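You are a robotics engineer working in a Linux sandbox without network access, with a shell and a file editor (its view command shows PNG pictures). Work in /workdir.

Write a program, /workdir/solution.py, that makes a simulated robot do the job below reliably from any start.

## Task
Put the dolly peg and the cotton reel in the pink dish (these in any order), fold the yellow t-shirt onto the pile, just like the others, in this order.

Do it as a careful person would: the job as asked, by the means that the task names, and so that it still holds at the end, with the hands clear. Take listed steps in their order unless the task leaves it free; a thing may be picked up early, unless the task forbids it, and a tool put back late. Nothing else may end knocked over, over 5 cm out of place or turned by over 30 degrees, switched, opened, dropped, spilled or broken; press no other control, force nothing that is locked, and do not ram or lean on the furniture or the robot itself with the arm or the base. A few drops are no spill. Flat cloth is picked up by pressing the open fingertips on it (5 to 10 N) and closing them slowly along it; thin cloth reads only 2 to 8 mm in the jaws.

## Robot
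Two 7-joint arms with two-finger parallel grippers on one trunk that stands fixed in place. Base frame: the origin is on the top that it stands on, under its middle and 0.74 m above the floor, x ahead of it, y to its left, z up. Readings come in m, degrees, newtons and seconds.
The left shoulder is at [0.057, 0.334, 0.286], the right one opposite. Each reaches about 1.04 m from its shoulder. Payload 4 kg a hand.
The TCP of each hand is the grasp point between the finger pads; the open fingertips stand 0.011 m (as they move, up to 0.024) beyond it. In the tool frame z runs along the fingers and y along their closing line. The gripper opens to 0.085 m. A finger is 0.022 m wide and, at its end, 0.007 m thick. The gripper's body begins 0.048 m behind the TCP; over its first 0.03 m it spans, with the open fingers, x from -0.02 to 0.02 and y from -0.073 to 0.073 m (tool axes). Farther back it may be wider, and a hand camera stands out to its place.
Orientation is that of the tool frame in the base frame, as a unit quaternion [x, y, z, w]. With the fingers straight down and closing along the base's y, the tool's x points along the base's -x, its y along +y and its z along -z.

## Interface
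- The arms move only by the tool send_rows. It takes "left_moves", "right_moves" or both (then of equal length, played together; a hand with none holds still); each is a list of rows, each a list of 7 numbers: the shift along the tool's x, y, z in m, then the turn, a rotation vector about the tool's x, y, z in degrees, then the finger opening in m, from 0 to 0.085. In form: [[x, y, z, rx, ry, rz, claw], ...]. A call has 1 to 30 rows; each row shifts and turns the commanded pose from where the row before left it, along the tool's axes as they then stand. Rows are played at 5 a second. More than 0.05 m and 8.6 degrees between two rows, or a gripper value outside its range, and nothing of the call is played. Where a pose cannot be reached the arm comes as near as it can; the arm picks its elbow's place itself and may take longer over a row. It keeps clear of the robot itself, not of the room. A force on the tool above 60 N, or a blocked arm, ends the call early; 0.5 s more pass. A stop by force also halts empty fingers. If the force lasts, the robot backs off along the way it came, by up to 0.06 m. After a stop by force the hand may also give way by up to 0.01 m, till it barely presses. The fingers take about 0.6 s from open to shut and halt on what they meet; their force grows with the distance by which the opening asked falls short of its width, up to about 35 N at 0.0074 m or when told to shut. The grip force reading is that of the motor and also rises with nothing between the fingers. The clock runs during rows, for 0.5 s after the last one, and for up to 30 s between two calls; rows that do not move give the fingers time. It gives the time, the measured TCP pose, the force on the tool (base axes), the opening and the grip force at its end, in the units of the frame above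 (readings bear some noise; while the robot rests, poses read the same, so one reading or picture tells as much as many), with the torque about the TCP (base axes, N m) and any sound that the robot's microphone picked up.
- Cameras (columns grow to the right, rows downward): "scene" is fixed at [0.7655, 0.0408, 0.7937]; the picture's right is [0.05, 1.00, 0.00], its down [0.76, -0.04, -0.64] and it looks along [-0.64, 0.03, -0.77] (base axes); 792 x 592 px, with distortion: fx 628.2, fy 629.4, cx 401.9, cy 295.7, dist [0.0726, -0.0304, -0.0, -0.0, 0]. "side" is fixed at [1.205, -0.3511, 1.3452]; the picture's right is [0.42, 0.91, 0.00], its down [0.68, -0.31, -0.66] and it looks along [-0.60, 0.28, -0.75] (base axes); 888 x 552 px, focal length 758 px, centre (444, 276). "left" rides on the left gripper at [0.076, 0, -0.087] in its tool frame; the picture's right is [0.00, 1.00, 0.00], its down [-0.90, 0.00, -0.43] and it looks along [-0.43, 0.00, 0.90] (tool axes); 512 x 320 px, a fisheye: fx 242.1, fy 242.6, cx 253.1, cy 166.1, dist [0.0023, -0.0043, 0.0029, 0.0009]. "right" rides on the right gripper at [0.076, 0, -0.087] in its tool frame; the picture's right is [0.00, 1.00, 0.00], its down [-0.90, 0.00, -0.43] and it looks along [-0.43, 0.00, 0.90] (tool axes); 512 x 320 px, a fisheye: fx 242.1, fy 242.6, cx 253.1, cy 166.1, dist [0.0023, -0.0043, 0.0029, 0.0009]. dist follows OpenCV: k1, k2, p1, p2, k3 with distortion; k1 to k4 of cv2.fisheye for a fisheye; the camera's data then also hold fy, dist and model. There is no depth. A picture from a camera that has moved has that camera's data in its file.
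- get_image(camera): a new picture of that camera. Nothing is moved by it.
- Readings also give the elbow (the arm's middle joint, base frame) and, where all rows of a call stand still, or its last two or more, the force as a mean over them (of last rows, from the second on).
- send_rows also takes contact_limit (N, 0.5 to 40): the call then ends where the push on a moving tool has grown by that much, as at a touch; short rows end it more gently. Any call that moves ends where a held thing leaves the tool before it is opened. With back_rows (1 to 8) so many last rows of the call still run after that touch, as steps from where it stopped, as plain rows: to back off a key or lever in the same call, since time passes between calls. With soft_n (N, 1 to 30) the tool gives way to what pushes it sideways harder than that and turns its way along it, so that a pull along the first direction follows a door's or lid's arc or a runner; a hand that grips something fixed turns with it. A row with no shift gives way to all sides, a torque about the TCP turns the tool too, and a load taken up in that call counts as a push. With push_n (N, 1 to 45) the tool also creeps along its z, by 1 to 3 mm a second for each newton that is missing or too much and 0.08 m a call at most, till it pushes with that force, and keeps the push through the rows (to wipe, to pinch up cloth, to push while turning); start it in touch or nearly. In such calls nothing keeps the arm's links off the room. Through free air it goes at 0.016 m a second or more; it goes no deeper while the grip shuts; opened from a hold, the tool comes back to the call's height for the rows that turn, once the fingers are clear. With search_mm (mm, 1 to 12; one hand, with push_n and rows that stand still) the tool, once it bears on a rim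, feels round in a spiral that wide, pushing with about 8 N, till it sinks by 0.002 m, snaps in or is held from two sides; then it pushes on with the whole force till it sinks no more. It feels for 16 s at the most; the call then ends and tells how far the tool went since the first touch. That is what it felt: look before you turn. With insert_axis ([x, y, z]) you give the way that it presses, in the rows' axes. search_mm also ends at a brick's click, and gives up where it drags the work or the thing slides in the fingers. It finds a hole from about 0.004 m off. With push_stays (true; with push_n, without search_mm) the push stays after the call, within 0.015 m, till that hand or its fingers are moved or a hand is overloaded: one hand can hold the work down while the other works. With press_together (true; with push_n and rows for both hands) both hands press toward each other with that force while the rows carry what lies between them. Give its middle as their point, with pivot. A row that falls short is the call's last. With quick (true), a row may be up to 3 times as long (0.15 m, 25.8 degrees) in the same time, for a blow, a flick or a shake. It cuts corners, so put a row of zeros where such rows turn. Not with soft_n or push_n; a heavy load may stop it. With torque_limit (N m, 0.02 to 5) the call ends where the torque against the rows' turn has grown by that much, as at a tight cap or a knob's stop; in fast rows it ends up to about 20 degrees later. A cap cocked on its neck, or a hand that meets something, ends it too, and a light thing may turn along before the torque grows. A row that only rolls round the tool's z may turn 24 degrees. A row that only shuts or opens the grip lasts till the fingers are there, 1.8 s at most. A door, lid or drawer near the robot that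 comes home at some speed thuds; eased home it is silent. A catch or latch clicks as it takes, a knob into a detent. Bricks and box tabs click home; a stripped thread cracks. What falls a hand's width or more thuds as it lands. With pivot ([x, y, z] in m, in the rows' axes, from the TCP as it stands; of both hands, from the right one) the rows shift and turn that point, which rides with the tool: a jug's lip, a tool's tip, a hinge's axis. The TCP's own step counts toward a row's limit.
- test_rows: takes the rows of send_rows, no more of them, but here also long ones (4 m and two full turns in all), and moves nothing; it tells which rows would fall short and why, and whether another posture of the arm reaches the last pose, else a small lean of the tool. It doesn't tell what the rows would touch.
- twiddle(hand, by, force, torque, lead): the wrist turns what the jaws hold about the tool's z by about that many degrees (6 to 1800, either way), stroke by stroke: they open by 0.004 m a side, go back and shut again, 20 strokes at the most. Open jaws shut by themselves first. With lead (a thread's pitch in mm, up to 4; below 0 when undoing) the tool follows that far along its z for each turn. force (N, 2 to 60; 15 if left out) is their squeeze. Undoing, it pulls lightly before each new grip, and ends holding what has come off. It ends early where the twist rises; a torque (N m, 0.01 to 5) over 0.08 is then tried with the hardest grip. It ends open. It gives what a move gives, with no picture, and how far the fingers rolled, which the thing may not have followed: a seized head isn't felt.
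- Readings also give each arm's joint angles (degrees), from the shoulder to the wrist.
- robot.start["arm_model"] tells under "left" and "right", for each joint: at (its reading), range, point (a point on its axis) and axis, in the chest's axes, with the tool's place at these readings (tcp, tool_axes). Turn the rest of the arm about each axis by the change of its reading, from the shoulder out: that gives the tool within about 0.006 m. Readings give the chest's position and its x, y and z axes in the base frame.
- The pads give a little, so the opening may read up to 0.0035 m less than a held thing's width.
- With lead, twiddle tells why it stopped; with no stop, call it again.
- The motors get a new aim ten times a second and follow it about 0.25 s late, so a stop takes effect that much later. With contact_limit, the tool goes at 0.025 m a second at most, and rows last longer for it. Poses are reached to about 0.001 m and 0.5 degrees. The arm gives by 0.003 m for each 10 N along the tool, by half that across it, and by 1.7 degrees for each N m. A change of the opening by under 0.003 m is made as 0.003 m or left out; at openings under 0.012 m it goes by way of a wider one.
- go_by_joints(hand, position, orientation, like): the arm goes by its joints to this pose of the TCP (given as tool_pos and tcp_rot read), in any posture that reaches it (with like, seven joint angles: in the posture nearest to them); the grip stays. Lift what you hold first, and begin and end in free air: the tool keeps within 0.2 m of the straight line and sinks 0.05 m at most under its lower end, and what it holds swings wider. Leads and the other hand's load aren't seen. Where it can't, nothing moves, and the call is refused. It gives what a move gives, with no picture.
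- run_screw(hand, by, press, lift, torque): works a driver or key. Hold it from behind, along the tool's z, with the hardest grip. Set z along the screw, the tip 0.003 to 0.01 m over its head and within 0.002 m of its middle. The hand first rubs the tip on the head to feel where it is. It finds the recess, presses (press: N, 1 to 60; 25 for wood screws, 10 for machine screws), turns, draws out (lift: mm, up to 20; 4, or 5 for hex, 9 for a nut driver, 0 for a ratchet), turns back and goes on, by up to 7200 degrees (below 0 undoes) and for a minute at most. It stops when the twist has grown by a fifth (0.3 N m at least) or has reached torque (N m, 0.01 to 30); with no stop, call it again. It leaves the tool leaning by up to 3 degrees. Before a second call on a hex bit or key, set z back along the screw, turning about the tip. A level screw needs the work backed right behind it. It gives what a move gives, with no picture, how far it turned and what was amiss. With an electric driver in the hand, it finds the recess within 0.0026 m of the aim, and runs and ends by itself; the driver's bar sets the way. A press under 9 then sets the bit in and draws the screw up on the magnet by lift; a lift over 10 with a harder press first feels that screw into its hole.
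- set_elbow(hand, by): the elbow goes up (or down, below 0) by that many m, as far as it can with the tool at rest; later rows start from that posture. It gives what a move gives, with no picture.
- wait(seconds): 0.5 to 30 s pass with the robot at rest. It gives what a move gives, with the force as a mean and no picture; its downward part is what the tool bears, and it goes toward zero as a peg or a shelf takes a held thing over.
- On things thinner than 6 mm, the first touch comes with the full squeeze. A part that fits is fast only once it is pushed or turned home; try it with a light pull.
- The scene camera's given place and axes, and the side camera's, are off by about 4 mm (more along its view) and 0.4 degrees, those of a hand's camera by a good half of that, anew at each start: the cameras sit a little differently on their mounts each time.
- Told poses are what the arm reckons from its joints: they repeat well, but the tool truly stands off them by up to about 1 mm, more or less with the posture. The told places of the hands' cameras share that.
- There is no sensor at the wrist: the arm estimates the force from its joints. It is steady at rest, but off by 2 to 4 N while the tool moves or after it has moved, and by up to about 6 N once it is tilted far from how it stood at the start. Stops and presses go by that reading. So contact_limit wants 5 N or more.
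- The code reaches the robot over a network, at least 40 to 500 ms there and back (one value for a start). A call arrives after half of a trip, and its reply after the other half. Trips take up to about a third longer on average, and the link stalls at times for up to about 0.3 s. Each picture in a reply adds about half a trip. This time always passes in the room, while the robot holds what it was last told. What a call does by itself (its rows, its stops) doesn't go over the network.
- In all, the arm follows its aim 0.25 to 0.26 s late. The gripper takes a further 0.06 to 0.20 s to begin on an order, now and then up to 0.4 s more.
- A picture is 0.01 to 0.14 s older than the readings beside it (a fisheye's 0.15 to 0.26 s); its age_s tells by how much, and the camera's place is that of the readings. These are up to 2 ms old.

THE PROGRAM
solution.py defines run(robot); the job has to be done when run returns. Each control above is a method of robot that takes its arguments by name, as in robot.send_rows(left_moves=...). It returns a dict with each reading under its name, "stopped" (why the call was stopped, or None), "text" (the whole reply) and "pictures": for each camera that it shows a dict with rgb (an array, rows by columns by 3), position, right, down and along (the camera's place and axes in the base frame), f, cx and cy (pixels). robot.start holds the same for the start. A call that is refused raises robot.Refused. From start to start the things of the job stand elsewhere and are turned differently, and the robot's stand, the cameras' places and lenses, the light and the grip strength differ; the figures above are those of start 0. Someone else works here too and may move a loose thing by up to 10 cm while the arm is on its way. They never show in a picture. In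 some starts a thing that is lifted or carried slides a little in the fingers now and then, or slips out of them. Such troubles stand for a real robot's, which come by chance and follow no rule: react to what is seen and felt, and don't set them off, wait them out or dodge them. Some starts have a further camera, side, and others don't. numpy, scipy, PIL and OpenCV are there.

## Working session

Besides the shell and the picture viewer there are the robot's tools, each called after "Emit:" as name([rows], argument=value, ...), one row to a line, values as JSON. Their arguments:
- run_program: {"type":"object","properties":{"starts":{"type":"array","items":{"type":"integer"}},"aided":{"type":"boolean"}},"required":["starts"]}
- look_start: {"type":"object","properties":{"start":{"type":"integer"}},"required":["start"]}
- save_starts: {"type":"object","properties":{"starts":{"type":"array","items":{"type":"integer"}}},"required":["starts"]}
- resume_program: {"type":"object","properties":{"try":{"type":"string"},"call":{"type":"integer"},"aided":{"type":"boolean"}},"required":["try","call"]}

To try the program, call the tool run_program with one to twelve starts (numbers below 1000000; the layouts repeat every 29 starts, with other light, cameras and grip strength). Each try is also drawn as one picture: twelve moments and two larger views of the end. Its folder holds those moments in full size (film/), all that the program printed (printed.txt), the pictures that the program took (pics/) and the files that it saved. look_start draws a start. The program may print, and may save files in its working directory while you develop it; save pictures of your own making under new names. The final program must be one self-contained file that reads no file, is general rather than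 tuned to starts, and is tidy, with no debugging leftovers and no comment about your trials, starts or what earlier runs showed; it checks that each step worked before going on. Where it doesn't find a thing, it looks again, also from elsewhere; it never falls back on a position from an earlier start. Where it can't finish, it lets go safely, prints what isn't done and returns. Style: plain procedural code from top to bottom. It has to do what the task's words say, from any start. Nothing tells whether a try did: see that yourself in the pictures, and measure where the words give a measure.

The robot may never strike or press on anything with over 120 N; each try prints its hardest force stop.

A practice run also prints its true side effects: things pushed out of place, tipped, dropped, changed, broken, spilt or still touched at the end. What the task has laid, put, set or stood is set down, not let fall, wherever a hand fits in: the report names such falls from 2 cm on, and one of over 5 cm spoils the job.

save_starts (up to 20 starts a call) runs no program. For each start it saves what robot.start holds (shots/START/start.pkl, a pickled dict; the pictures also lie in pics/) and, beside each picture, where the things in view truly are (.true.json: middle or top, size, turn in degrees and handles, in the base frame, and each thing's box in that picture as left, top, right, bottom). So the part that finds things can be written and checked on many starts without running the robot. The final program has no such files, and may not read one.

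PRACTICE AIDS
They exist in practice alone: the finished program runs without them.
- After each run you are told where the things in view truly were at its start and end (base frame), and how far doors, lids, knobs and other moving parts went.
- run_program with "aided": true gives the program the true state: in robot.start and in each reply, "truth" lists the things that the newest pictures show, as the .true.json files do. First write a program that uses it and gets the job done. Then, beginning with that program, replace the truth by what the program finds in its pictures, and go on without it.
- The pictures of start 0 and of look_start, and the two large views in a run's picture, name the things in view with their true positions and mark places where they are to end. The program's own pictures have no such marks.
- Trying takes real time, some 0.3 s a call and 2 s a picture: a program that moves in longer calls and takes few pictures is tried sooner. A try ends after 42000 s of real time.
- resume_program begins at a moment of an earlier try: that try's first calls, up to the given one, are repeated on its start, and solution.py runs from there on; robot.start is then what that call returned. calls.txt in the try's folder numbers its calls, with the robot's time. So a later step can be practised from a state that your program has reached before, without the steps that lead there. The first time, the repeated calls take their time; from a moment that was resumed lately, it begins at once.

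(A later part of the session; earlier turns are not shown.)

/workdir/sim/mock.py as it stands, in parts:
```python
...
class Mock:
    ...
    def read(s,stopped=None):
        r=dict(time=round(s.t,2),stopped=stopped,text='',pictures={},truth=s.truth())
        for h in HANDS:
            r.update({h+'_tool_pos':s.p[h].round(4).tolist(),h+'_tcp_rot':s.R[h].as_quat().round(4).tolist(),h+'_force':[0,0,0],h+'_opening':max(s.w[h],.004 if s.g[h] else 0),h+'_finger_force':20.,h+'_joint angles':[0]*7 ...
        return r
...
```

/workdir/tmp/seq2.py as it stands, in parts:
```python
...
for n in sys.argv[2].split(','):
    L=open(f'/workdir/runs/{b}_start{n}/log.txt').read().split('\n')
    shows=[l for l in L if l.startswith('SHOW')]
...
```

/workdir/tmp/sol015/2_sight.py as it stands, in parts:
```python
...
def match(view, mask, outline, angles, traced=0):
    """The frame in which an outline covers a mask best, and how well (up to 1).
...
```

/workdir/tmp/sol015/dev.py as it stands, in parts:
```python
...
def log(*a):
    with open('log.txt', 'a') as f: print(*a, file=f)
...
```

View /workdir/tmp/o.png

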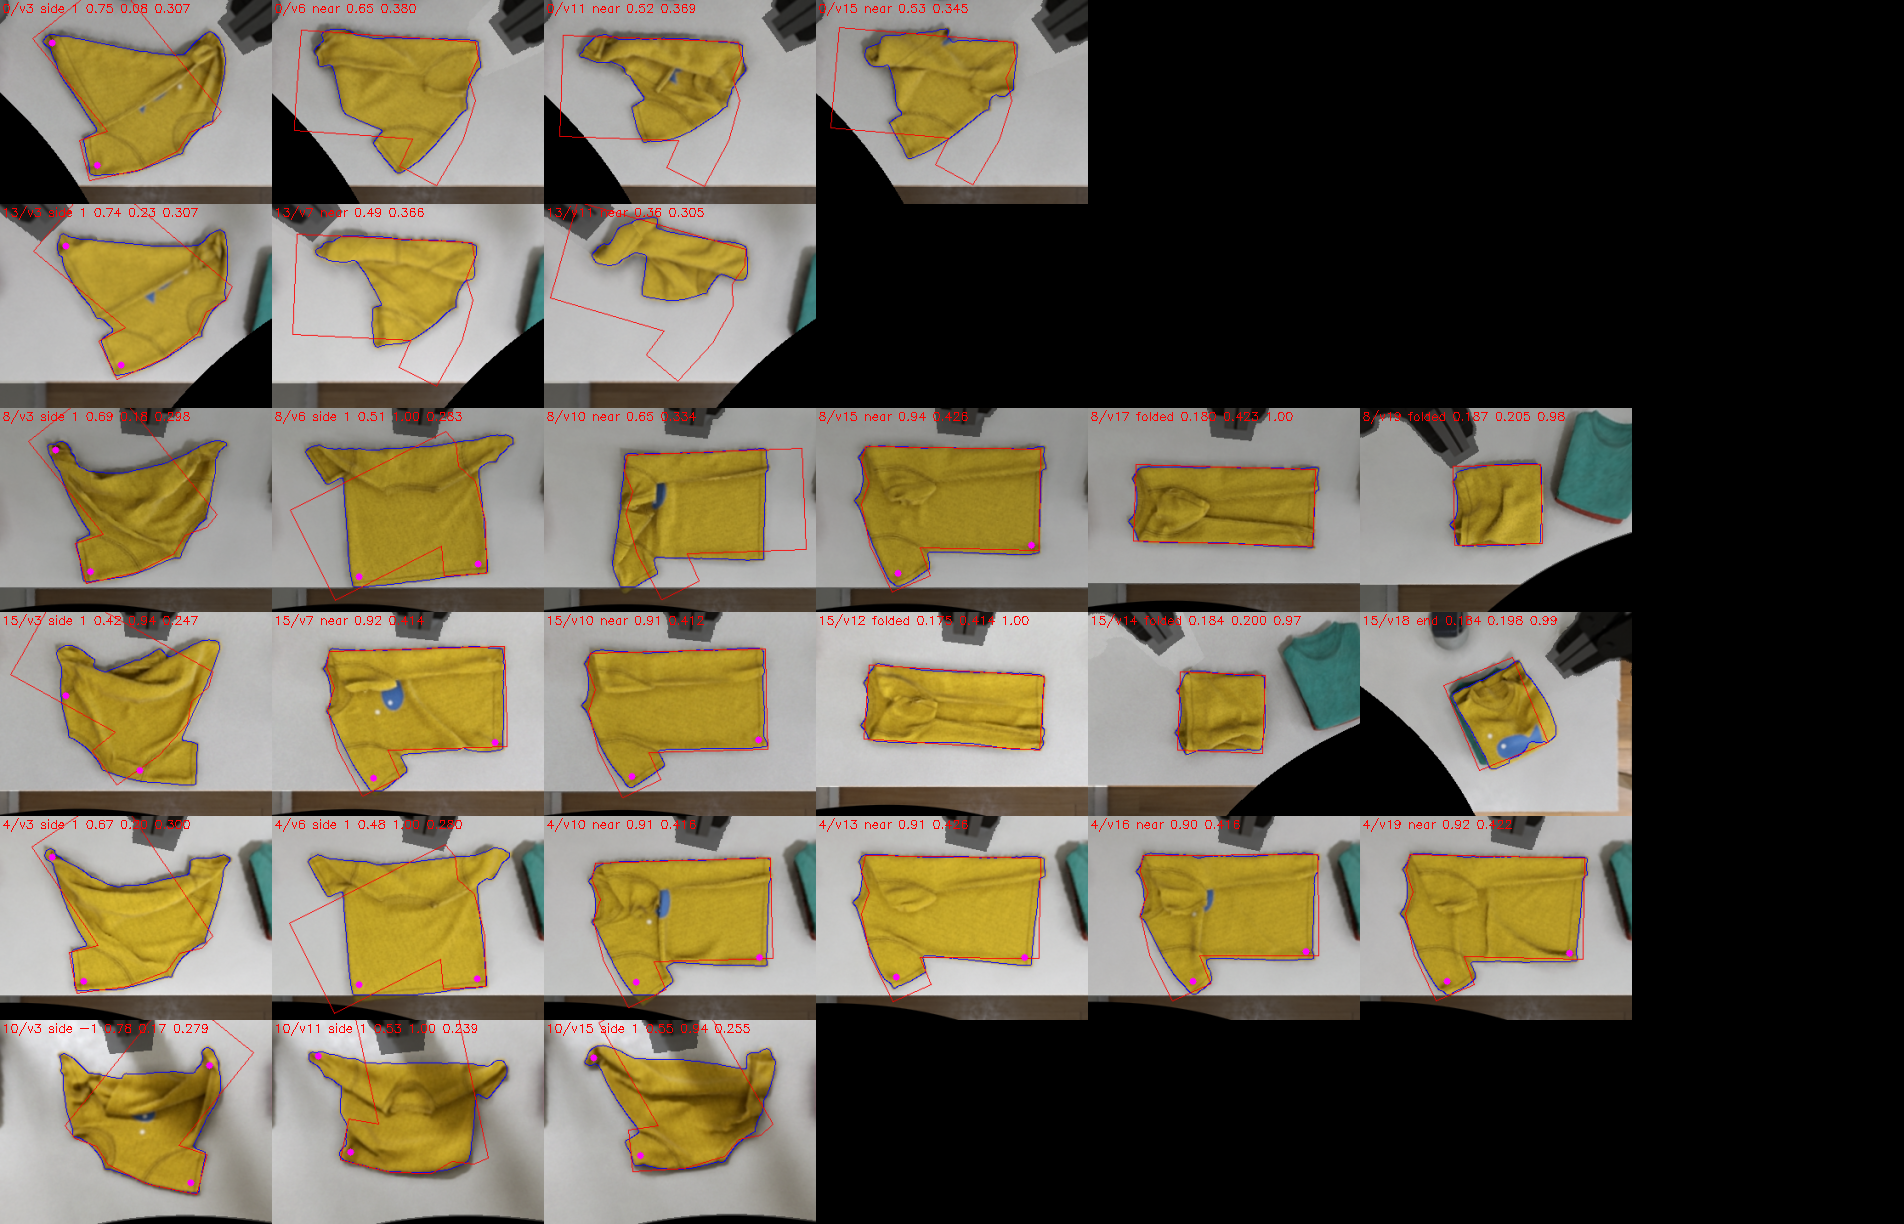

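```bash
cd /workdir/runs; ls 015_start15 015_start19 | grep -E "^v(1[2-9]|2)" | tr '\n' ' '; grep -nE -A3 "put_on_pile|lies_neatly" 015_start15/log.txt | grep -v "^--" | cut -c1-220 | tail -70; grep -E "^SHOW (folded|lifted|over|down|end)|^spots|^pair" 015_start15/log.txt | tail -12 | cut -c1-330
```

```text
v12_folded_cam.png v12_folded_top.png v13_down_cam.png v14_folded_cam.png v14_folded_top.png v15_lifted_cam.png v15_lifted_top.png v16_over_cam.png v17_down_cam.png v18_end_cam.png v18_end_top.png v12_down_cam.png v13_folded_cam.png v13_folded_top.png v14_down_cam.png v15_folded_cam.png v15_folded_top.png v16_lifted_cam.png v16_lifted_top.png v17_over_cam.png 354:160 t=341.4 real=8269 look_over/look_at_folded/put_on_pile {'right_moves': 7, 'left_moves': 7}
355-      l [0.4606, 0.2612, 0.3823] F[-0.9, 1.2, -0.9] o0.0 g32.4 q[9, 13, 0, 78, 0, 90, -10]
356-      r [0.325, -0.1301, 0.3244] F[0.1, -1.2, -2.3] o0.0 g31.9 q[32, 4, -5, 100, 0, 77, 1]
357:161 t=0.0 real=8271 take_picture/look_over/look_at_folded/put_on_pile {'camera': 'right'}
358:162 t=343.3 real=8280 look_over/look_at_folded/put_on_pile {'right_moves': 2, 'left_moves': 2}
359-      l [0.4604, 0.2609, 0.3844] F[-2.0, 0.1, -0.7] o0.0 g32.1 q[10, 13, 0, 78, 0, 89, -10]
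360-      r [0.2757, -0.1751, 0.3246] F[0.4, 0.9, -1.0] o0.0 g31.6 q[30, -5, -5, 108, 0, 77, 1]
361:163 t=0.0 real=8282 take_picture/look_over/look_at_folded/put_on_pile {'camera': 'right'}
362:164 t=0.0 real=8284 show/look_at_folded/put_on_pile/fold_shirt {'camera': 'side'}
363-SHOW folded 0.184 0.200 0.97 {'centre': [0.312, -0.137, 0.014], 'own_corners': [[0.291, -0.232, 0.011], [0.393, -0.235, 0.026], [0.315, -0.173, 0.018], [0.262, -0.186, 0.007]], 'neck': [0.311, -0.243, 0.002], 'lies_o
364-spots [-0.072 -0.072  0.075 -0.07 ] 0.18374452168520505 0.2004756530589064
365-pair 0.60 right [ 0.241 -0.21   0.012 -0.687 -0.372  0.537] -> [0.227 0.03  0.062 1.963] left [ 0.387 -0.215  0.012  0.605 -0.332 -0.011] -> [0.171 0.165 0.062 1.963]
366:165 t=347.6 real=8318 pinch/put_on_pile/fold_shirt {'right_moves': 14, 'left_moves': 14}
367-      l [0.3919, -0.2129, 0.0366] F[0.0, 0.2, -0.2] o0.0624 g0.0 q[50, 70, -2, 38, -13, 84, -83]
368-      r [0.2489, -0.2204, 0.0377] F[-0.8, -1.3, -1.0] o0.0624 g0.1 q[0, 43, 13, 135, -51, 46, 22]
369:166 t=356.1 real=8926 pinch/put_on_pile/fold_shirt {'right_moves': 4, 'left_moves': 4, 'push_n': 8}
370-      l [0.3859, -0.2144, 0.0307] F[-3.7, 2.6, 9.3] o0.0076 g18.6 q[51, 70, -3, 40, -13, 82, -83]
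371-      r [0.2457, -0.2129, 0.0306] F[3.6, 1.7, 9.6] o0.0068 g19.6 q[0, 44, 11, 136, -54, 44, 24]
372:167 t=357.7 real=9029 carry/put_on_pile/fold_shirt {'right_moves': 5, 'left_moves': 5}
373-      l [0.3914, -0.1387, 0.1024] F[-3.6, 0.0, 0.2] o0.0068 g15.9 q[52, 48, -1, 72, -4, 62, -70]
374-      r [0.2499, -0.1553, 0.0909] F[2.3, -1.4, -0.4] o0.006 g16.1 q[-21, 54, -3, 136, -58, 57, 59]
375:168 t=0.0 real=9037 take_picture/put_on_pile/fold_shirt {'camera': 'left'}
376:169 t=0.0 real=9047 take_picture/put_on_pile/fold_shirt {'camera': 'right'}
377:170 t=0.0 real=9064 show/put_on_pile/fold_shirt {'camera': 'side'}
378-SHOW lifted 0 1692 {'centre': [0.326, -0.095, 0.037], 'own_corners': [[0.29, -0.17, 0.077], [0.386, -0.144, 0.11], [0.329, -0.111, 0.054], [0.278, -0.122, 0.059]], 'neck': [0.315, -0.171, 0.074], 'lies_open': 0.21, '
379:171 t=364.9 real=9479 carry/put_on_pile/fold_shirt {'right_moves': 30, 'left_moves': 30}
380-      l [0.3366, 0.2325, 0.2781] F[-0.3, -4.3, 0.9] o0.0068 g15.1 q[38, 0, 21, 112, -1, 69, -130]
381-      r [0.3947, 0.087, 0.2717] F[-3.0, 2.0, -1.1] o0.0048 g39.2 q[8, 32, -40, 86, -12, 56, 76]
382:172 t=0.0 real=9485 show/put_on_pile/fold_shirt {'camera': 'side'}
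383-SHOW over {'centre': [0.357, 0.178, 0.189], 'own_corners': [[0.382, 0.136, 0.295], [0.341, 0.229, 0.285], [0.34, 0.17, 0.19], [0.396, 0.136, 0.231]], 'neck': [0.378, 0.173, 0.278], 'lies_open': 0.09, 'top_z': 0.296}
384-shift [-0.002  0.005  0.     0.   ]
385:173 t=368.3 real=9713 carry/lay_down/put_on_pile {'right_moves': 12, 'left_moves': 12}
386-      l [0.1815, 0.177, 0.0823] F[1.7, -2.1, 2.3] o0.0068 g15.4 q[34, 29, 18, 137, -37, 47, -96]
387-      r [0.2249, 0.0303, 0.0883] F[-1.8, 3.4, -1.5] o0.0052 g40.2 q[42, 29, -24, 122, 11, 22, 41]
388-tilt [(np.float64(-0.5187482286730429), np.float64(-0.4000000000000002)), (np.float64(0.039744529055167066), np.float64(0.19999999999999973))]
389:174 t=369.3 real=9801 lay_down/put_on_pile/fold_shirt {'left_moves': 2, 'right_moves': 2}
390-      l [0.1792, 0.1751, 0.0839] F[2.1, -1.4, 1.3] o0.0068 g14.8 q[40, 24, 18, 140, -37, 40, -101]
391-      r [0.2212, 0.0292, 0.0877] F[-1.8, 2.7, -2.9] o0.0048 g39.6 q[58, 25, -8, 130, 18, 10, 29]
392:175 t=0.0 real=9808 show/lay_down/put_on_pile/fold_shirt {'camera': 'side'}
393-SHOW down {'centre': [0.248, 0.14, 0.059], 'own_corners': [[0.207, 0.079, 0.1], [0.185, 0.172, 0.088], [0.243, 0.138, 0.046], [0.232, 0.08, 0.06]], 'neck': [0.21, 0.115, 0.085], 'lies_open': 0.21, 'top_z': 0.101}
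394:176 t=370.5 real=9872 let_go/lay_down/put_on_pile {'left_moves': 1, 'right_moves': 1}
395-      l [0.1779, 0.1757, 0.0835] F[-0.5, 0.2, 1.2] o0.0296 g0.0 q[40, 24, 18, 140, -37, 40, -101]
396-      r [0.222, 0.0281, 0.0877] F[0.0, 0.6, -2.3] o0.03 g0.1 q[58, 25, -8, 130, 18, 10, 29]
397-   STRAIN left 2.01 1 / 4 [ 0.141  0.161  0.061  1.969 -0.38  -0.142]
398:177 t=371.9 real=9932 let_go/lay_down/put_on_pile {'left_moves': 4, 'right_moves': 4}
399-      l [0.1663, 0.1697, 0.1932] F[-1.9, 1.5, -0.1] o0.0296 g0.1 q[48, 4, 22, 132, -20, 62, -126]
400-      r [0.1887, 0.0053, 0.197] F[-2.2, -0.4, -3.5] o0.03 g0.0 q[52, 6, -19, 126, 6, 32, 37]
401:178 t=377.1 real=9957 look_over/lies_neatly/fold_shirt {'left_moves': 22, 'right_moves': 22}
402-      l [0.2417, 0.107, 0.3242] F[-1.1, 0.2, -0.5] o0.0 g32.3 q[58, -3, 8, 106, 0, 77, 1]
403-      r [0.4613, -0.2592, 0.3854] F[-1.1, 0.7, -2.8] o0.0 g31.5 q[22, 13, 16, 78, -3, 90, -6]
404:179 t=0.0 real=9960 take_picture/look_over/lies_neatly/fold_shirt {'camera': 'left'}
405:180 t=378.4 real=9965 look_over/lies_neatly/fold_shirt {'left_moves': 2, 'right_moves': 2}
406-      l [0.203, 0.1531, 0.3239] F[0.3, -0.7, -0.2] o0.0 g31.7 q[63, -12, 10, 113, 2, 78, -2]
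407-      r [0.4592, -0.2592, 0.384] F[1.1, 0.4, -0.1] o0.0 g32.1 q[22, 12, 16, 78, -3, 90, -6]
408:181 t=0.0 real=9967 take_picture/look_over/lies_neatly/fold_shirt {'camera': 'left'}
409:182 t=0.0 real=9969 show/lies_neatly/fold_shirt {'camera': 'side'}
410-SHOW end 0.184 0.198 0.99 {'centre': [0.244, 0.139, 0.056], 'own_corners': [[0.158, 0.069, 0.049], [0.127, 0.145, 0.056], [0.244, 0.138, 0.046], [0.231, 0.08, 0.062]], 'neck': [0.171, 0.096, 0.049], 'lies_open': 0.27
411-END [ 0.03  -0.017 -0.012  0.006] 5.800579071044923
412-print 852
pair 0.09 right [ 0.456 -0.473  0.008 -1.548  0.     0.   ] -> [ 0.295 -0.492  0.018 -1.548] left [ 0.372 -0.174  0.008 -1.548  0.     0.   ] -> [ 0.372 -0.171  0.018 -1.548]
SHOW down {'centre': [0.303, -0.381, 0.008], 'own_corners': [[0.281, -0.158, 0.007], [0.372, -0.164, 0.013], [0.294, -0.506, 0.014], [0.271, -0.514, 0.011]], 'neck': [0.294, -0.573, 0.002], 'lies_open': 0.49, 'top_z': 0.037}
SHOW folded 0.175 0.414 1.00 {'centre': [0.3, -0.381, 0.008], 'own_corners': [[0.289, -0.16, 0.007], [0.374, -0.161, 0.019], [0.294, -0.5, 0.021], [0.247, -0.513, 0.013]], 'neck': [0.294, -0.573, 0.002], 'lies_open': 0.51, 'top_z': 0.035}
pair 0.21 left [ 0.245 -0.174  0.01  -0.325  0.397 -0.134] -> [ 0.246 -0.189  0.024 -0.122] right [ 0.384 -0.176  0.01  -0.063  0.     0.   ] -> [ 0.384 -0.198  0.024 -0.063]
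SHOW down {'centre': [0.312, -0.136, 0.014], 'own_corners': [[0.281, -0.172, 0.033], [0.386, -0.198, 0.044], [0.314, -0.173, 0.017], [0.262, -0.187, 0.003]], 'neck': [0.311, -0.243, 0.002], 'lies_open': 0.26, 'top_z': 0.055}
SHOW folded 0.184 0.200 0.97 {'centre': [0.312, -0.137, 0.014], 'own_corners': [[0.291, -0.232, 0.011], [0.393, -0.235, 0.026], [0.315, -0.173, 0.018], [0.262, -0.186, 0.007]], 'neck': [0.311, -0.243, 0.002], 'lies_open': 0.27, 'top_z': 0.055}
spots [-0.072 -0.072  0.075 -0.07 ] 0.18374452168520505 0.2004756530589064
pair 0.60 right [ 0.241 -0.21   0.012 -0.687 -0.372  0.537] -> [0.227 0.03  0.062 1.963] left [ 0.387 -0.215  0.012  0.605 -0.332 -0.011] -> [0.171 0.165 0.062 1.963]
SHOW lifted 0 1692 {'centre': [0.326, -0.095, 0.037], 'own_corners': [[0.29, -0.17, 0.077], [0.386, -0.144, 0.11], [0.329, -0.111, 0.054], [0.278, -0.122, 0.059]], 'neck': [0.315, -0.171, 0.074], 'lies_open': 0.21, 'top_z': 0.118}
SHOW over {'centre': [0.357, 0.178, 0.189], 'own_corners': [[0.382, 0.136, 0.295], [0.341, 0.229, 0.285], [0.34, 0.17, 0.19], [0.396, 0.136, 0.231]], 'neck': [0.378, 0.173, 0.278], 'lies_open': 0.09, 'top_z': 0.296}
SHOW down {'centre': [0.248, 0.14, 0.059], 'own_corners': [[0.207, 0.079, 0.1], [0.185, 0.172, 0.088], [0.243, 0.138, 0.046], [0.232, 0.08, 0.06]], 'neck': [0.21, 0.115, 0.085], 'lies_open': 0.21, 'top_z': 0.101}
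SHOW end 0.184 0.198 0.99 {'centre': [0.244, 0.139, 0.056], 'own_corners': [[0.158, 0.069, 0.049], [0.127, 0.145, 0.056], [0.244, 0.138, 0.046], [0.231, 0.08, 0.062]], 'neck': [0.171, 0.096, 0.049], 'lies_open': 0.27, 'top_z': 0.083}
```

```bash
cd /workdir/tmp; python - <<'EOF'
import cv2,glob,numpy as np
ims=[]
for f in ['15/v14_folded','15/v15_lifted','15/v16_over','15/v17_down','15/v18_end','19/v15_folded','19/v16_lifted','19/v17_over']:
    n,t=f.split('/')
    im=cv2.imread(f'/workdir/runs/015_start{n}/{t}_cam.png')
    if im is None: print('no',f);continue
    hsv=cv2.cvtColor(im,cv2.COLOR_BGR2HSV);m=(hsv[...,0]>18)&(hsv[...,0]<35)&(hsv[...,1]>150)
    k,l,s,c=cv2.connectedComponentsWithStats(m.astype('u1'));j=1+s[1:,4].argmax();cx,cy=c[j].astype(int)
    P=cv2.copyMakeBorder(im,150,150,150,150,0);c=P[cy+30:cy+270,cx+30:cx+270];c=cv2.resize(c,None,fx=2,fy=2,interpolation=cv2.INTER_CUBIC);cv2.putText(c,f,(2,14),0,.5,(0,0,255),1);ims.append(c)
while len(ims)%4: ims.append(ims[0]*0)
cv2.imwrite('o.png',np.vstack([np.hstack(ims[i:i+4]) for i in range(0,len(ims),4)]))
EOF
```

```text
(no output)
```

View /workdir/tmp/o.png

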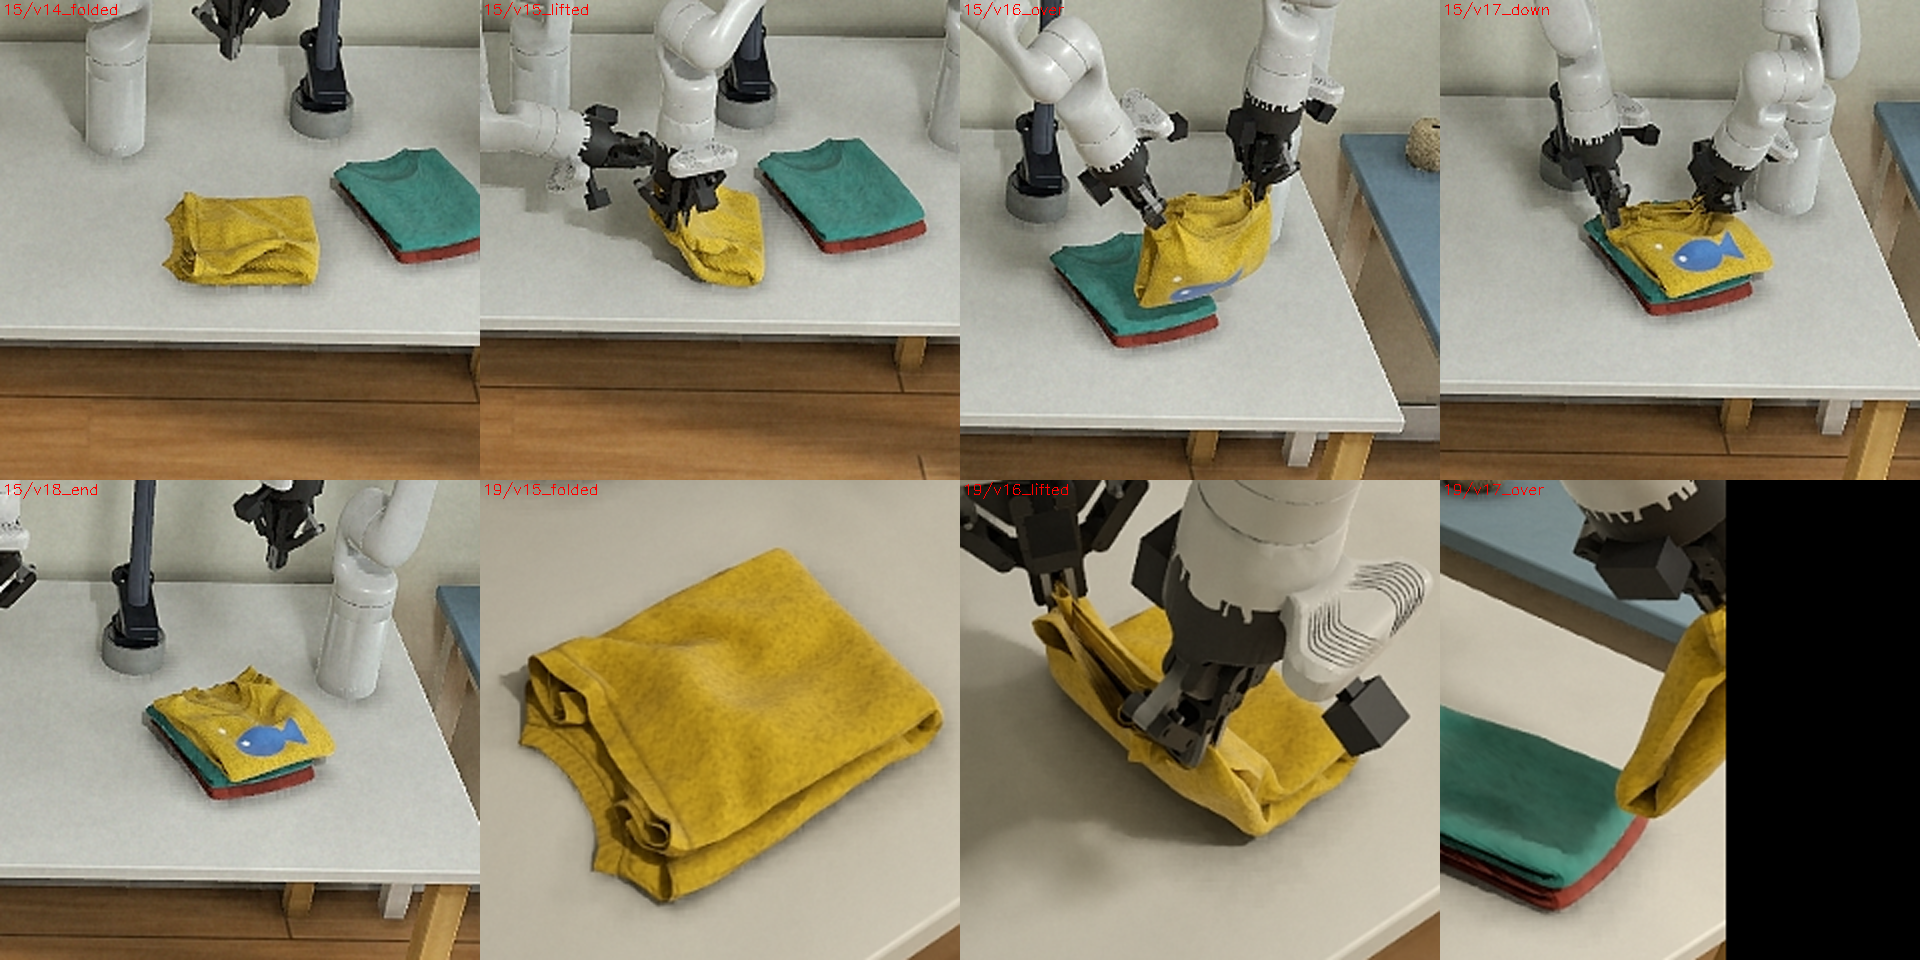

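```bash
cd /workdir/tmp; cat > tm.py <<'EOF'
import re,glob,sys,collections,numpy as np
b=sys.argv[1];tot=collections.Counter();rt=collections.Counter();cnt=collections.Counter();P=collections.defaultdict(list)
for d in sorted(glob.glob(f'/workdir/runs/{b}_start*')):
    L=open(d+'/log.txt').read().split('\n');t0=r0=0;pat=None;first=None
    for i,l in enumerate(L):
        if l.startswith('PINCH'): pat=l[6:]
        m=re.match(r'(\d+) t=([\d.]+) real=(\d+) (\S+) (.*)',l)
        if not m: continue
        t,r,who=float(m[2]),int(m[3]),m[4]
        if t==0: t=t0
        k='/'.join(who.split('/')[:2])+('*' if 'push_n' in m[5] else '')
        if first is None and 'trail' in who: first=(t0,r0)
        if first is None: k='rigid'
        tot[k]+=r-r0;rt[k]+=t-t0;cnt[k]+=1
        if 'push_n' in m[5] and pat:
            o=[(float(re.search(r' o([\d.-]+)',x)[1]),float(re.search(r' g([\d.-]+)',x)[1])) for x in L[i+1:i+3] if re.match(r'\s+[lr] \[',x)]
            P[pat].append((t-t0,r-r0,o,who.split('/')[1],d.split('start')[1]));pat=None
        t0,r0=t,r
    print(d[-8:],first,(t0,r0))
T=sum(tot.values())
for k,v in tot.most_common(24): print(f'{k:45s} n={cnt[k]:4d} real {v/T*100:5.1f}%  robot/call {rt[k]/cnt[k]:5.1f} real/robot {v/max(rt[k],.1):5.1f}')
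for p,v in P.items():
    print(p,len(v),'t mean %.1f'%np.mean([x[0] for x in v]),'real %.0f'%np.mean([x[1] for x in v]),'miss',sum(o<.0015 for x in v for o,g in x[2]),'of',sum(len(x[2]) for x in v))
    print('   ',' '.join(f"{x[4]}:{x[3][:3]}:{x[0]:.1f}"+str([(round(o*1000,1),int(g)) for o,g in x[2]]).replace(' ','') for x in v))
EOF
python tm.py 015
```

```text
5_start0 (136.4, 749) (365.6, 10581)
_start10 (139.6, 718) (435.1, 10677)
_start12 (238.9, 1337) (481.5, 10678)
_start13 (119.2, 648) (339.2, 10719)
_start14 (175.4, 948) (483.9, 10882)
_start15 (125.9, 698) (462.0, 10764)
_start17 (186.8, 1031) (426.4, 10598)
_start19 (125.5, 653) (392.7, 10665)
_start26 (123.6, 637) (400.9, 10532)
5_start4 (132.7, 776) (403.6, 10608)
5_start8 (132.7, 691) (422.4, 10519)
5_start9 (158.5, 820) (411.4, 10533)
carry/trail                                   n=  48 real  12.7%  robot/call   6.4 real/robot  53.2
pinch/trail*                                  n=  54 real  11.8%  robot/call   4.7 real/robot  59.7
pinch/lay_flat*                               n=  35 real  10.2%  robot/call   6.8 real/robot  54.6
carry/draw_out                                n=  59 real   9.6%  robot/call   4.1 real/robot  51.1
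carry/lay_flat                                n=  52 real   9.6%  robot/call   5.0 real/robot  47.3
rigid                                         n= 985 real   7.6%  robot/call   1.8 real/robot   5.4
look_at/trail                                 n=  41 real   5.6%  robot/call   3.5 real/robot  50.0
carry/lay_down                                n=  35 real   4.5%  robot/call   3.4 real/robot  48.5
pinch/draw_out*                               n=  22 real   4.1%  robot/call   4.7 real/robot  51.6
let_go/lay_down                               n=  66 real   3.2%  robot/call   1.7 real/robot  35.9
let_go/draw_out                               n=  40 real   2.6%  robot/call   1.3 real/robot  63.2
let_go/put_down                               n=  52 real   2.5%  robot/call   1.6 real/robot  38.3
pinch/draw_out                                n=  22 real   2.2%  robot/call   3.5 real/robot  37.4
pinch/lay_flat                                n=  36 real   1.6%  robot/call   4.6 real/robot  12.7
pinch/trail                                   n=  54 real   1.6%  robot/call   2.8 real/robot  13.5
look_over/fold_sides                          n=  86 real   1.3%  robot/call   3.0 real/robot   6.6
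pinch/fold_in_half*                           n=   5 real   1.2%  robot/call   6.6 real/robot  47.5
pinch/fold_far_side*                          n=   7 real   1.2%  robot/call   5.0 real/robot  43.0
trail/draw_out                                n=  47 real   0.9%  robot/call   3.1 real/robot   8.0
pinch/put_on_pile*                            n=   2 real   0.9%  robot/call   8.4 real/robot  67.2
carry/put_on_pile                             n=   4 real   0.7%  robot/call   4.4 real/robot  53.7
show/trail                                    n=  41 real   0.5%  robot/call   0.0 real/robot 6980.0
carry/put_down                                n=   2 real   0.4%  robot/call   5.9 real/robot  42.5
take_picture/look_at                          n=  65 real   0.4%  robot/call   0.0 real/robot 4730.0
((1, 0), 8) 32 t mean 3.0 real 170 miss 8 of 45
    0:tra:5.9[(3.5,10)] 0:lay:2.7[(0.0,28),(3.8,34)] 0:lay:1.5[(0.0,27),(5.1,35)] 10:dra:2.1[(2.9,27)] 10:tra:1.6[(0.0,21)] 10:tra:1.6[(0.0,21)] 10:tra:3.7[(2.9,26)] 12:tra:3.0[(4.3,31)] 12:lay:5.7[(4.3,31),(3.6,9)] 12:dra:2.0[(4.0,32)] 13:lay:2.1[(2.0,36),(7.1,23)] 13:tra:3.0[(4.8,37)] 14:dra:2.0[(3.0,23)] 14:tra:2.6[(3.4,23)] 15:tra:1.8[(2.4,39)] 15:lay:1.8[(3.2,39),(0.0,31)] 15:tra:2.2[(5.2,27)] 17:lay:2.0[(0.0,35),(4.3,43)] 17:fol:2.4[(1.9,44),(1.9,44)] 19:tra:2.6[(4.4,32)] 19:lay:2.2[(3.2,31),(2.8,31)] 26:dra:1.6[(5.6,27)] 26:dra:2.4[(4.8,27)] 26:fol:2.3[(2.9,27),(0.0,22)] 4:tra:2.9[(4.1,32)] 4:dra:2.1[(2.4,32)] 4:lay:5.9[(2.4,32),(3.2,6)] 8:tra:3.1[(4.4,33)] 8:dra:5.9[(4.0,9)] 8:fol:5.9[(3.2,34),(3.2,12)] 9:lay:6.1[(0.0,30),(4.7,10)] 9:fol:2.1[(2.5,38),(2.5,38)]
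((1, 0.5, 0), 5.5) 32 t mean 6.7 real 363 miss 8 of 42
    0:tra:10.1[(3.2,12)] 0:lay:10.9[(0.6,0)] 0:lay:3.1[(0.0,27)] 10:tra:2.0[(0.0,22)] 10:tra:2.0[(0.0,21)] 10:tra:1.7[(0.0,21)] 10:dra:7.2[(3.5,26)] 12:tra:7.0[(4.0,32)] 12:tra:4.0[(0.0,25)] 12:lay:10.8[(1.2,1),(4.0,32)] 13:tra:3.2[(4.8,36)] 13:lay:7.0[(2.4,9),(8.3,37)] 13:dra:2.6[(4.8,36)] 14:lay:11.0[(3.4,5),(2.3,3)] 14:tra:3.2[(4.6,24)] 15:dra:9.8[(0.0,1)] 15:lay:6.4[(3.6,11)] 17:tra:7.2[(4.7,43)] 17:lay:11.1[(3.1,12)] 17:fol:3.2[(4.3,43),(3.7,43)] 19:tra:10.9[(2.8,4)] 19:fol:10.9[(4.0,11),(2.8,10)] 26:tra:3.8[(2.4,27)] 26:lay:8.7[(1.6,1),(4.8,28)] 4:tra:7.0[(2.4,33)] 4:lay:10.9[(3.2,32),(2.4,6)] 4:fol:6.4[(2.7,8),(2.7,8)] 8:tra:2.2[(2.1,33)] 8:lay:7.2[(3.6,33),(3.6,33)] 9:tra:4.4[(4.3,37)] 9:lay:6.7[(3.6,10)] 9:fol:11.1[(2.5,9),(4.0,7)]
((1, 0.75, 0.5, 0.25, 0), 8) 30 t mean 6.6 real 370 miss 2 of 37
    0:dra:3.1[(3.2,34)] 0:lay:7.5[(1.9,8)] 10:tra:9.6[(6.4,14)] 10:tra:7.3[(0.4,1)] 10:tra:3.1[(0.0,21)] 10:tra:10.3[(3.5,6)] 10:tra:4.0[(4.8,26)] 12:tra:3.2[(5.3,18)] 12:tra:7.8[(3.6,10)] 12:lay:3.0[(3.2,32)] 13:tra:3.2[(4.4,37)] 13:tra:8.2[(7.1,19)] 14:tra:6.0[(4.9,23)] 14:tra:7.2[(2.3,22)] 14:tra:12.0[(1.9,11)] 15:dra:7.2[(3.2,39)] 15:fol:3.4[(3.2,39),(2.4,39)] 17:tra:7.7[(4.0,43)] 17:lay:16.4[(2.5,7),(3.1,10)] 19:dra:3.2[(4.8,31)] 19:fol:8.4[(7.2,19),(4.4,9)] 26:tra:4.9[(6.4,17)] 26:dra:2.7[(5.1,28)] 26:lay:7.8[(3.5,17),(3.2,8)] 4:dra:7.7[(2.7,6)] 4:lay:7.7[(7.3,3),(1.9,29)] 8:dra:8.4[(3.2,33)] 8:lay:7.9[(3.6,9),(2.1,32)] 9:tra:3.7[(4.0,25)] 9:lay:4.9[(2.2,37),(4.3,38)]
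((1, 0.75, 0.5, 0), 8) 29 t mean 5.4 real 285 miss 2 of 39
    0:lay:12.7[(3.8,8),(5.1,22)] 0:lay:8.1[(3.5,8),(4.5,34)] 10:tra:7.5[(3.3,26)] 10:tra:2.5[(0.0,19)] 10:tra:3.1[(0.0,22)] 10:dra:2.9[(3.5,27)] 10:tra:3.7[(6.4,15)] 12:dra:7.0[(3.2,14)] 12:tra:2.7[(2.4,20)] 13:dra:3.8[(5.3,36)] 13:tra:3.6[(3.6,37)] 14:tra:7.6[(3.4,5)] 14:dra:8.1[(3.4,9)] 15:tra:3.8[(4.4,40)] 15:lay:3.6[(2.8,40),(3.2,26)] 15:fol:4.2[(4.8,39),(4.0,39)] 17:dra:7.0[(4.3,10)] 17:lay:7.7[(2.5,8),(4.0,31)] 19:tra:4.1[(4.8,32)] 19:lay:8.7[(3.2,31),(3.6,12)] 26:tra:2.6[(2.4,28)] 26:tra:4.2[(4.5,27)] 26:lay:7.8[(3.5,27),(2.4,8)] 4:tra:2.9[(1.9,33)] 4:lay:3.7[(4.1,21),(3.2,32)] 8:tra:2.5[(2.5,33)] 8:fol:7.5[(3.2,9),(3.6,5)] 9:dra:4.0[(4.7,37)] 9:lay:7.7[(3.2,5),(4.3,10)]
```

```bash
cd /workdir/tmp; cat > cams.py <<'EOF'
import cv2,glob,re,numpy as np,sys,ast
# cams.py batch start:v1,v2,... ... : camera crops + truth
b=sys.argv[1];rows=[];S=int(sys.argv[2]);W=max(len(a.split(',')) for a in sys.argv[3:])
for a in sys.argv[3:]:
    n,vs=a.split(':');ims=[]
    shows=[l for l in open(f'/workdir/runs/{b}_start{n}/log.txt').read().split('\n') if l.startswith('SHOW')]
    for v in vs.split(','):
        top=v.endswith('t');v=int(v.rstrip('t'));l=shows[v-1];t=l.split()[1];T=ast.literal_eval(l[l.index('{'):])
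        print(n,v,l[5:l.index('{')],T['own_corners'],T['neck'])
        im=cv2.imread(f'/workdir/runs/{b}_start{n}/v{v:02d}_{t}_{"top" if top else "cam"}.png')
        if im is None: ims.append(np.zeros((S,S,3),'u1'));continue
        hsv=cv2.cvtColor(im,cv2.COLOR_BGR2HSV);m=(hsv[...,0]>19)&(hsv[...,0]<35)&(hsv[...,1]>160)
        k,l_,s,c=cv2.connectedComponentsWithStats(m.astype('u1'));j=1+s[1:,4].argmax();x,y,w,h=s[j,:4];r=int(max(w,h)*.6);cx,cy=x+w//2,y+h//2
        P=cv2.copyMakeBorder(im,400,400,400,400,0);c=P[cy+400-r:cy+400+r,cx+400-r:cx+400+r];c=cv2.resize(c,(S,S),interpolation=cv2.INTER_CUBIC);cv2.putText(c,f'{n}/v{v} {t}',(2,14),0,.5,(0,0,255),1);ims.append(c)
    while len(ims)<W: ims.append(ims[0]*0)
    rows.append(np.hstack(ims))
cv2.imwrite('o.png',np.vstack(rows))
EOF
python cams.py 015 380 0:3,4,6,9,11 13:3,5,7,9,11 9:3,5,7,10,12 17:3,5,7,8,10
```

```text
0 3 side 1 0.75 0.08 0.307  [[0.344, -0.062, 0.01], [0.138, -0.189, 0.016], [0.458, -0.075, 0.014], [0.134, 0.2, 0.01]] [0.369, 0.165, 0.002]
0 4 laid  [[0.22, -0.031, 0.002], [0.121, -0.195, 0.036], [0.028, 0.16, 0.014], [0.459, 0.01, 0.005]] [0.254, 0.171, 0.002]
0 6 near 0.65 0.380  [[0.22, -0.031, 0.002], [0.21, -0.188, 0.002], [0.264, 0.146, 0.018], [0.459, 0.01, 0.005]] [0.255, 0.171, 0.002]
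0 9 laid  [[0.264, -0.039, 0.025], [0.142, -0.174, 0.024], [0.38, -0.055, 0.014], [0.058, 0.122, 0.024]] [0.246, 0.155, 0.002]
0 11 near 0.52 0.369  [[0.267, -0.036, 0.026], [0.2, -0.16, 0.033], [0.38, -0.055, 0.014], [0.224, 0.121, 0.005]] [0.251, 0.157, 0.002]
13 3 side 1 0.74 0.23 0.307  [[0.336, -0.19, 0.013], [0.187, -0.28, 0.006], [0.475, -0.135, 0.012], [0.173, 0.081, 0.03]] [0.333, 0.082, 0.002]
13 5 laid  [[0.135, -0.111, 0.032], [0.16, -0.274, 0.009], [0.125, 0.057, 0.022], [0.41, -0.163, 0.011]] [0.259, 0.031, 0.002]
13 7 near 0.49 0.366  [[0.206, -0.115, 0.013], [0.18, -0.271, 0.001], [0.214, 0.052, 0.008], [0.41, -0.163, 0.011]] [0.266, 0.032, 0.002]
13 9 laid  [[0.088, -0.146, 0.024], [0.129, -0.28, 0.005], [0.275, -0.127, 0.003], [0.125, 0.068, 0.014]] [0.222, -0.003, 0.002]
13 11 near 0.36 0.305  [[0.131, -0.142, 0.048], [0.189, -0.275, 0.001], [0.281, -0.128, 0.002], [0.206, 0.067, 0.001]] [0.238, -0.001, 0.002]
9 3 side 1 0.74 0.11 0.311  [[0.346, -0.024, 0.009], [0.147, -0.181, 0.015], [0.467, -0.052, 0.004], [0.141, 0.225, 0.044]] [0.357, 0.184, 0.002]
9 5 laid  [[0.25, -0.062, 0.002], [0.124, -0.199, 0.026], [0.04, 0.161, 0.013], [0.442, 0.051, 0.004]] [0.221, 0.189, 0.002]
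9 7 near 0.68 0.384  [[0.25, -0.062, 0.002], [0.182, -0.192, 0.007], [0.274, 0.153, 0.01], [0.442, 0.051, 0.004]] [0.224, 0.189, 0.002]
9 10 laid  [[0.356, -0.2, 0.017], [0.114, -0.193, 0.023], [0.024, 0.156, 0.021], [0.46, 0.12, 0.007]] [0.224, 0.22, 0.002]
9 12 near 0.92 0.418  [[0.356, -0.2, 0.017], [0.184, -0.191, 0.017], [0.267, 0.156, 0.015], [0.46, 0.12, 0.007]] [0.224, 0.22, 0.002]
17 3 side 1 0.74 0.07 0.277  [[0.352, 0.004, 0.014], [0.161, -0.155, 0.022], [0.44, -0.031, 0.013], [0.135, 0.178, 0.023]] [0.322, 0.198, 0.002]
17 5 laid  [[0.222, -0.193, 0.01], [0.119, -0.189, 0.03], [0.104, 0.151, 0.022], [0.437, 0.033, 0.007]] [0.225, 0.173, 0.002]
17 7 near 0.67 0.365  [[0.22, -0.187, 0.011], [0.195, -0.179, 0.022], [0.223, 0.155, 0.004], [0.437, 0.033, 0.007]] [0.241, 0.17, 0.002]
17 8 laid  [[0.113, -0.18, 0.016], [0.357, -0.167, 0.016], [0.457, 0.096, 0.011], [0.108, 0.148, 0.029]] [0.23, 0.217, 0.002]
17 10 near 0.83 0.412  [[0.174, -0.181, 0.022], [0.357, -0.166, 0.016], [0.457, 0.096, 0.011], [0.2, 0.158, 0.006]] [0.236, 0.22, 0.002]
```

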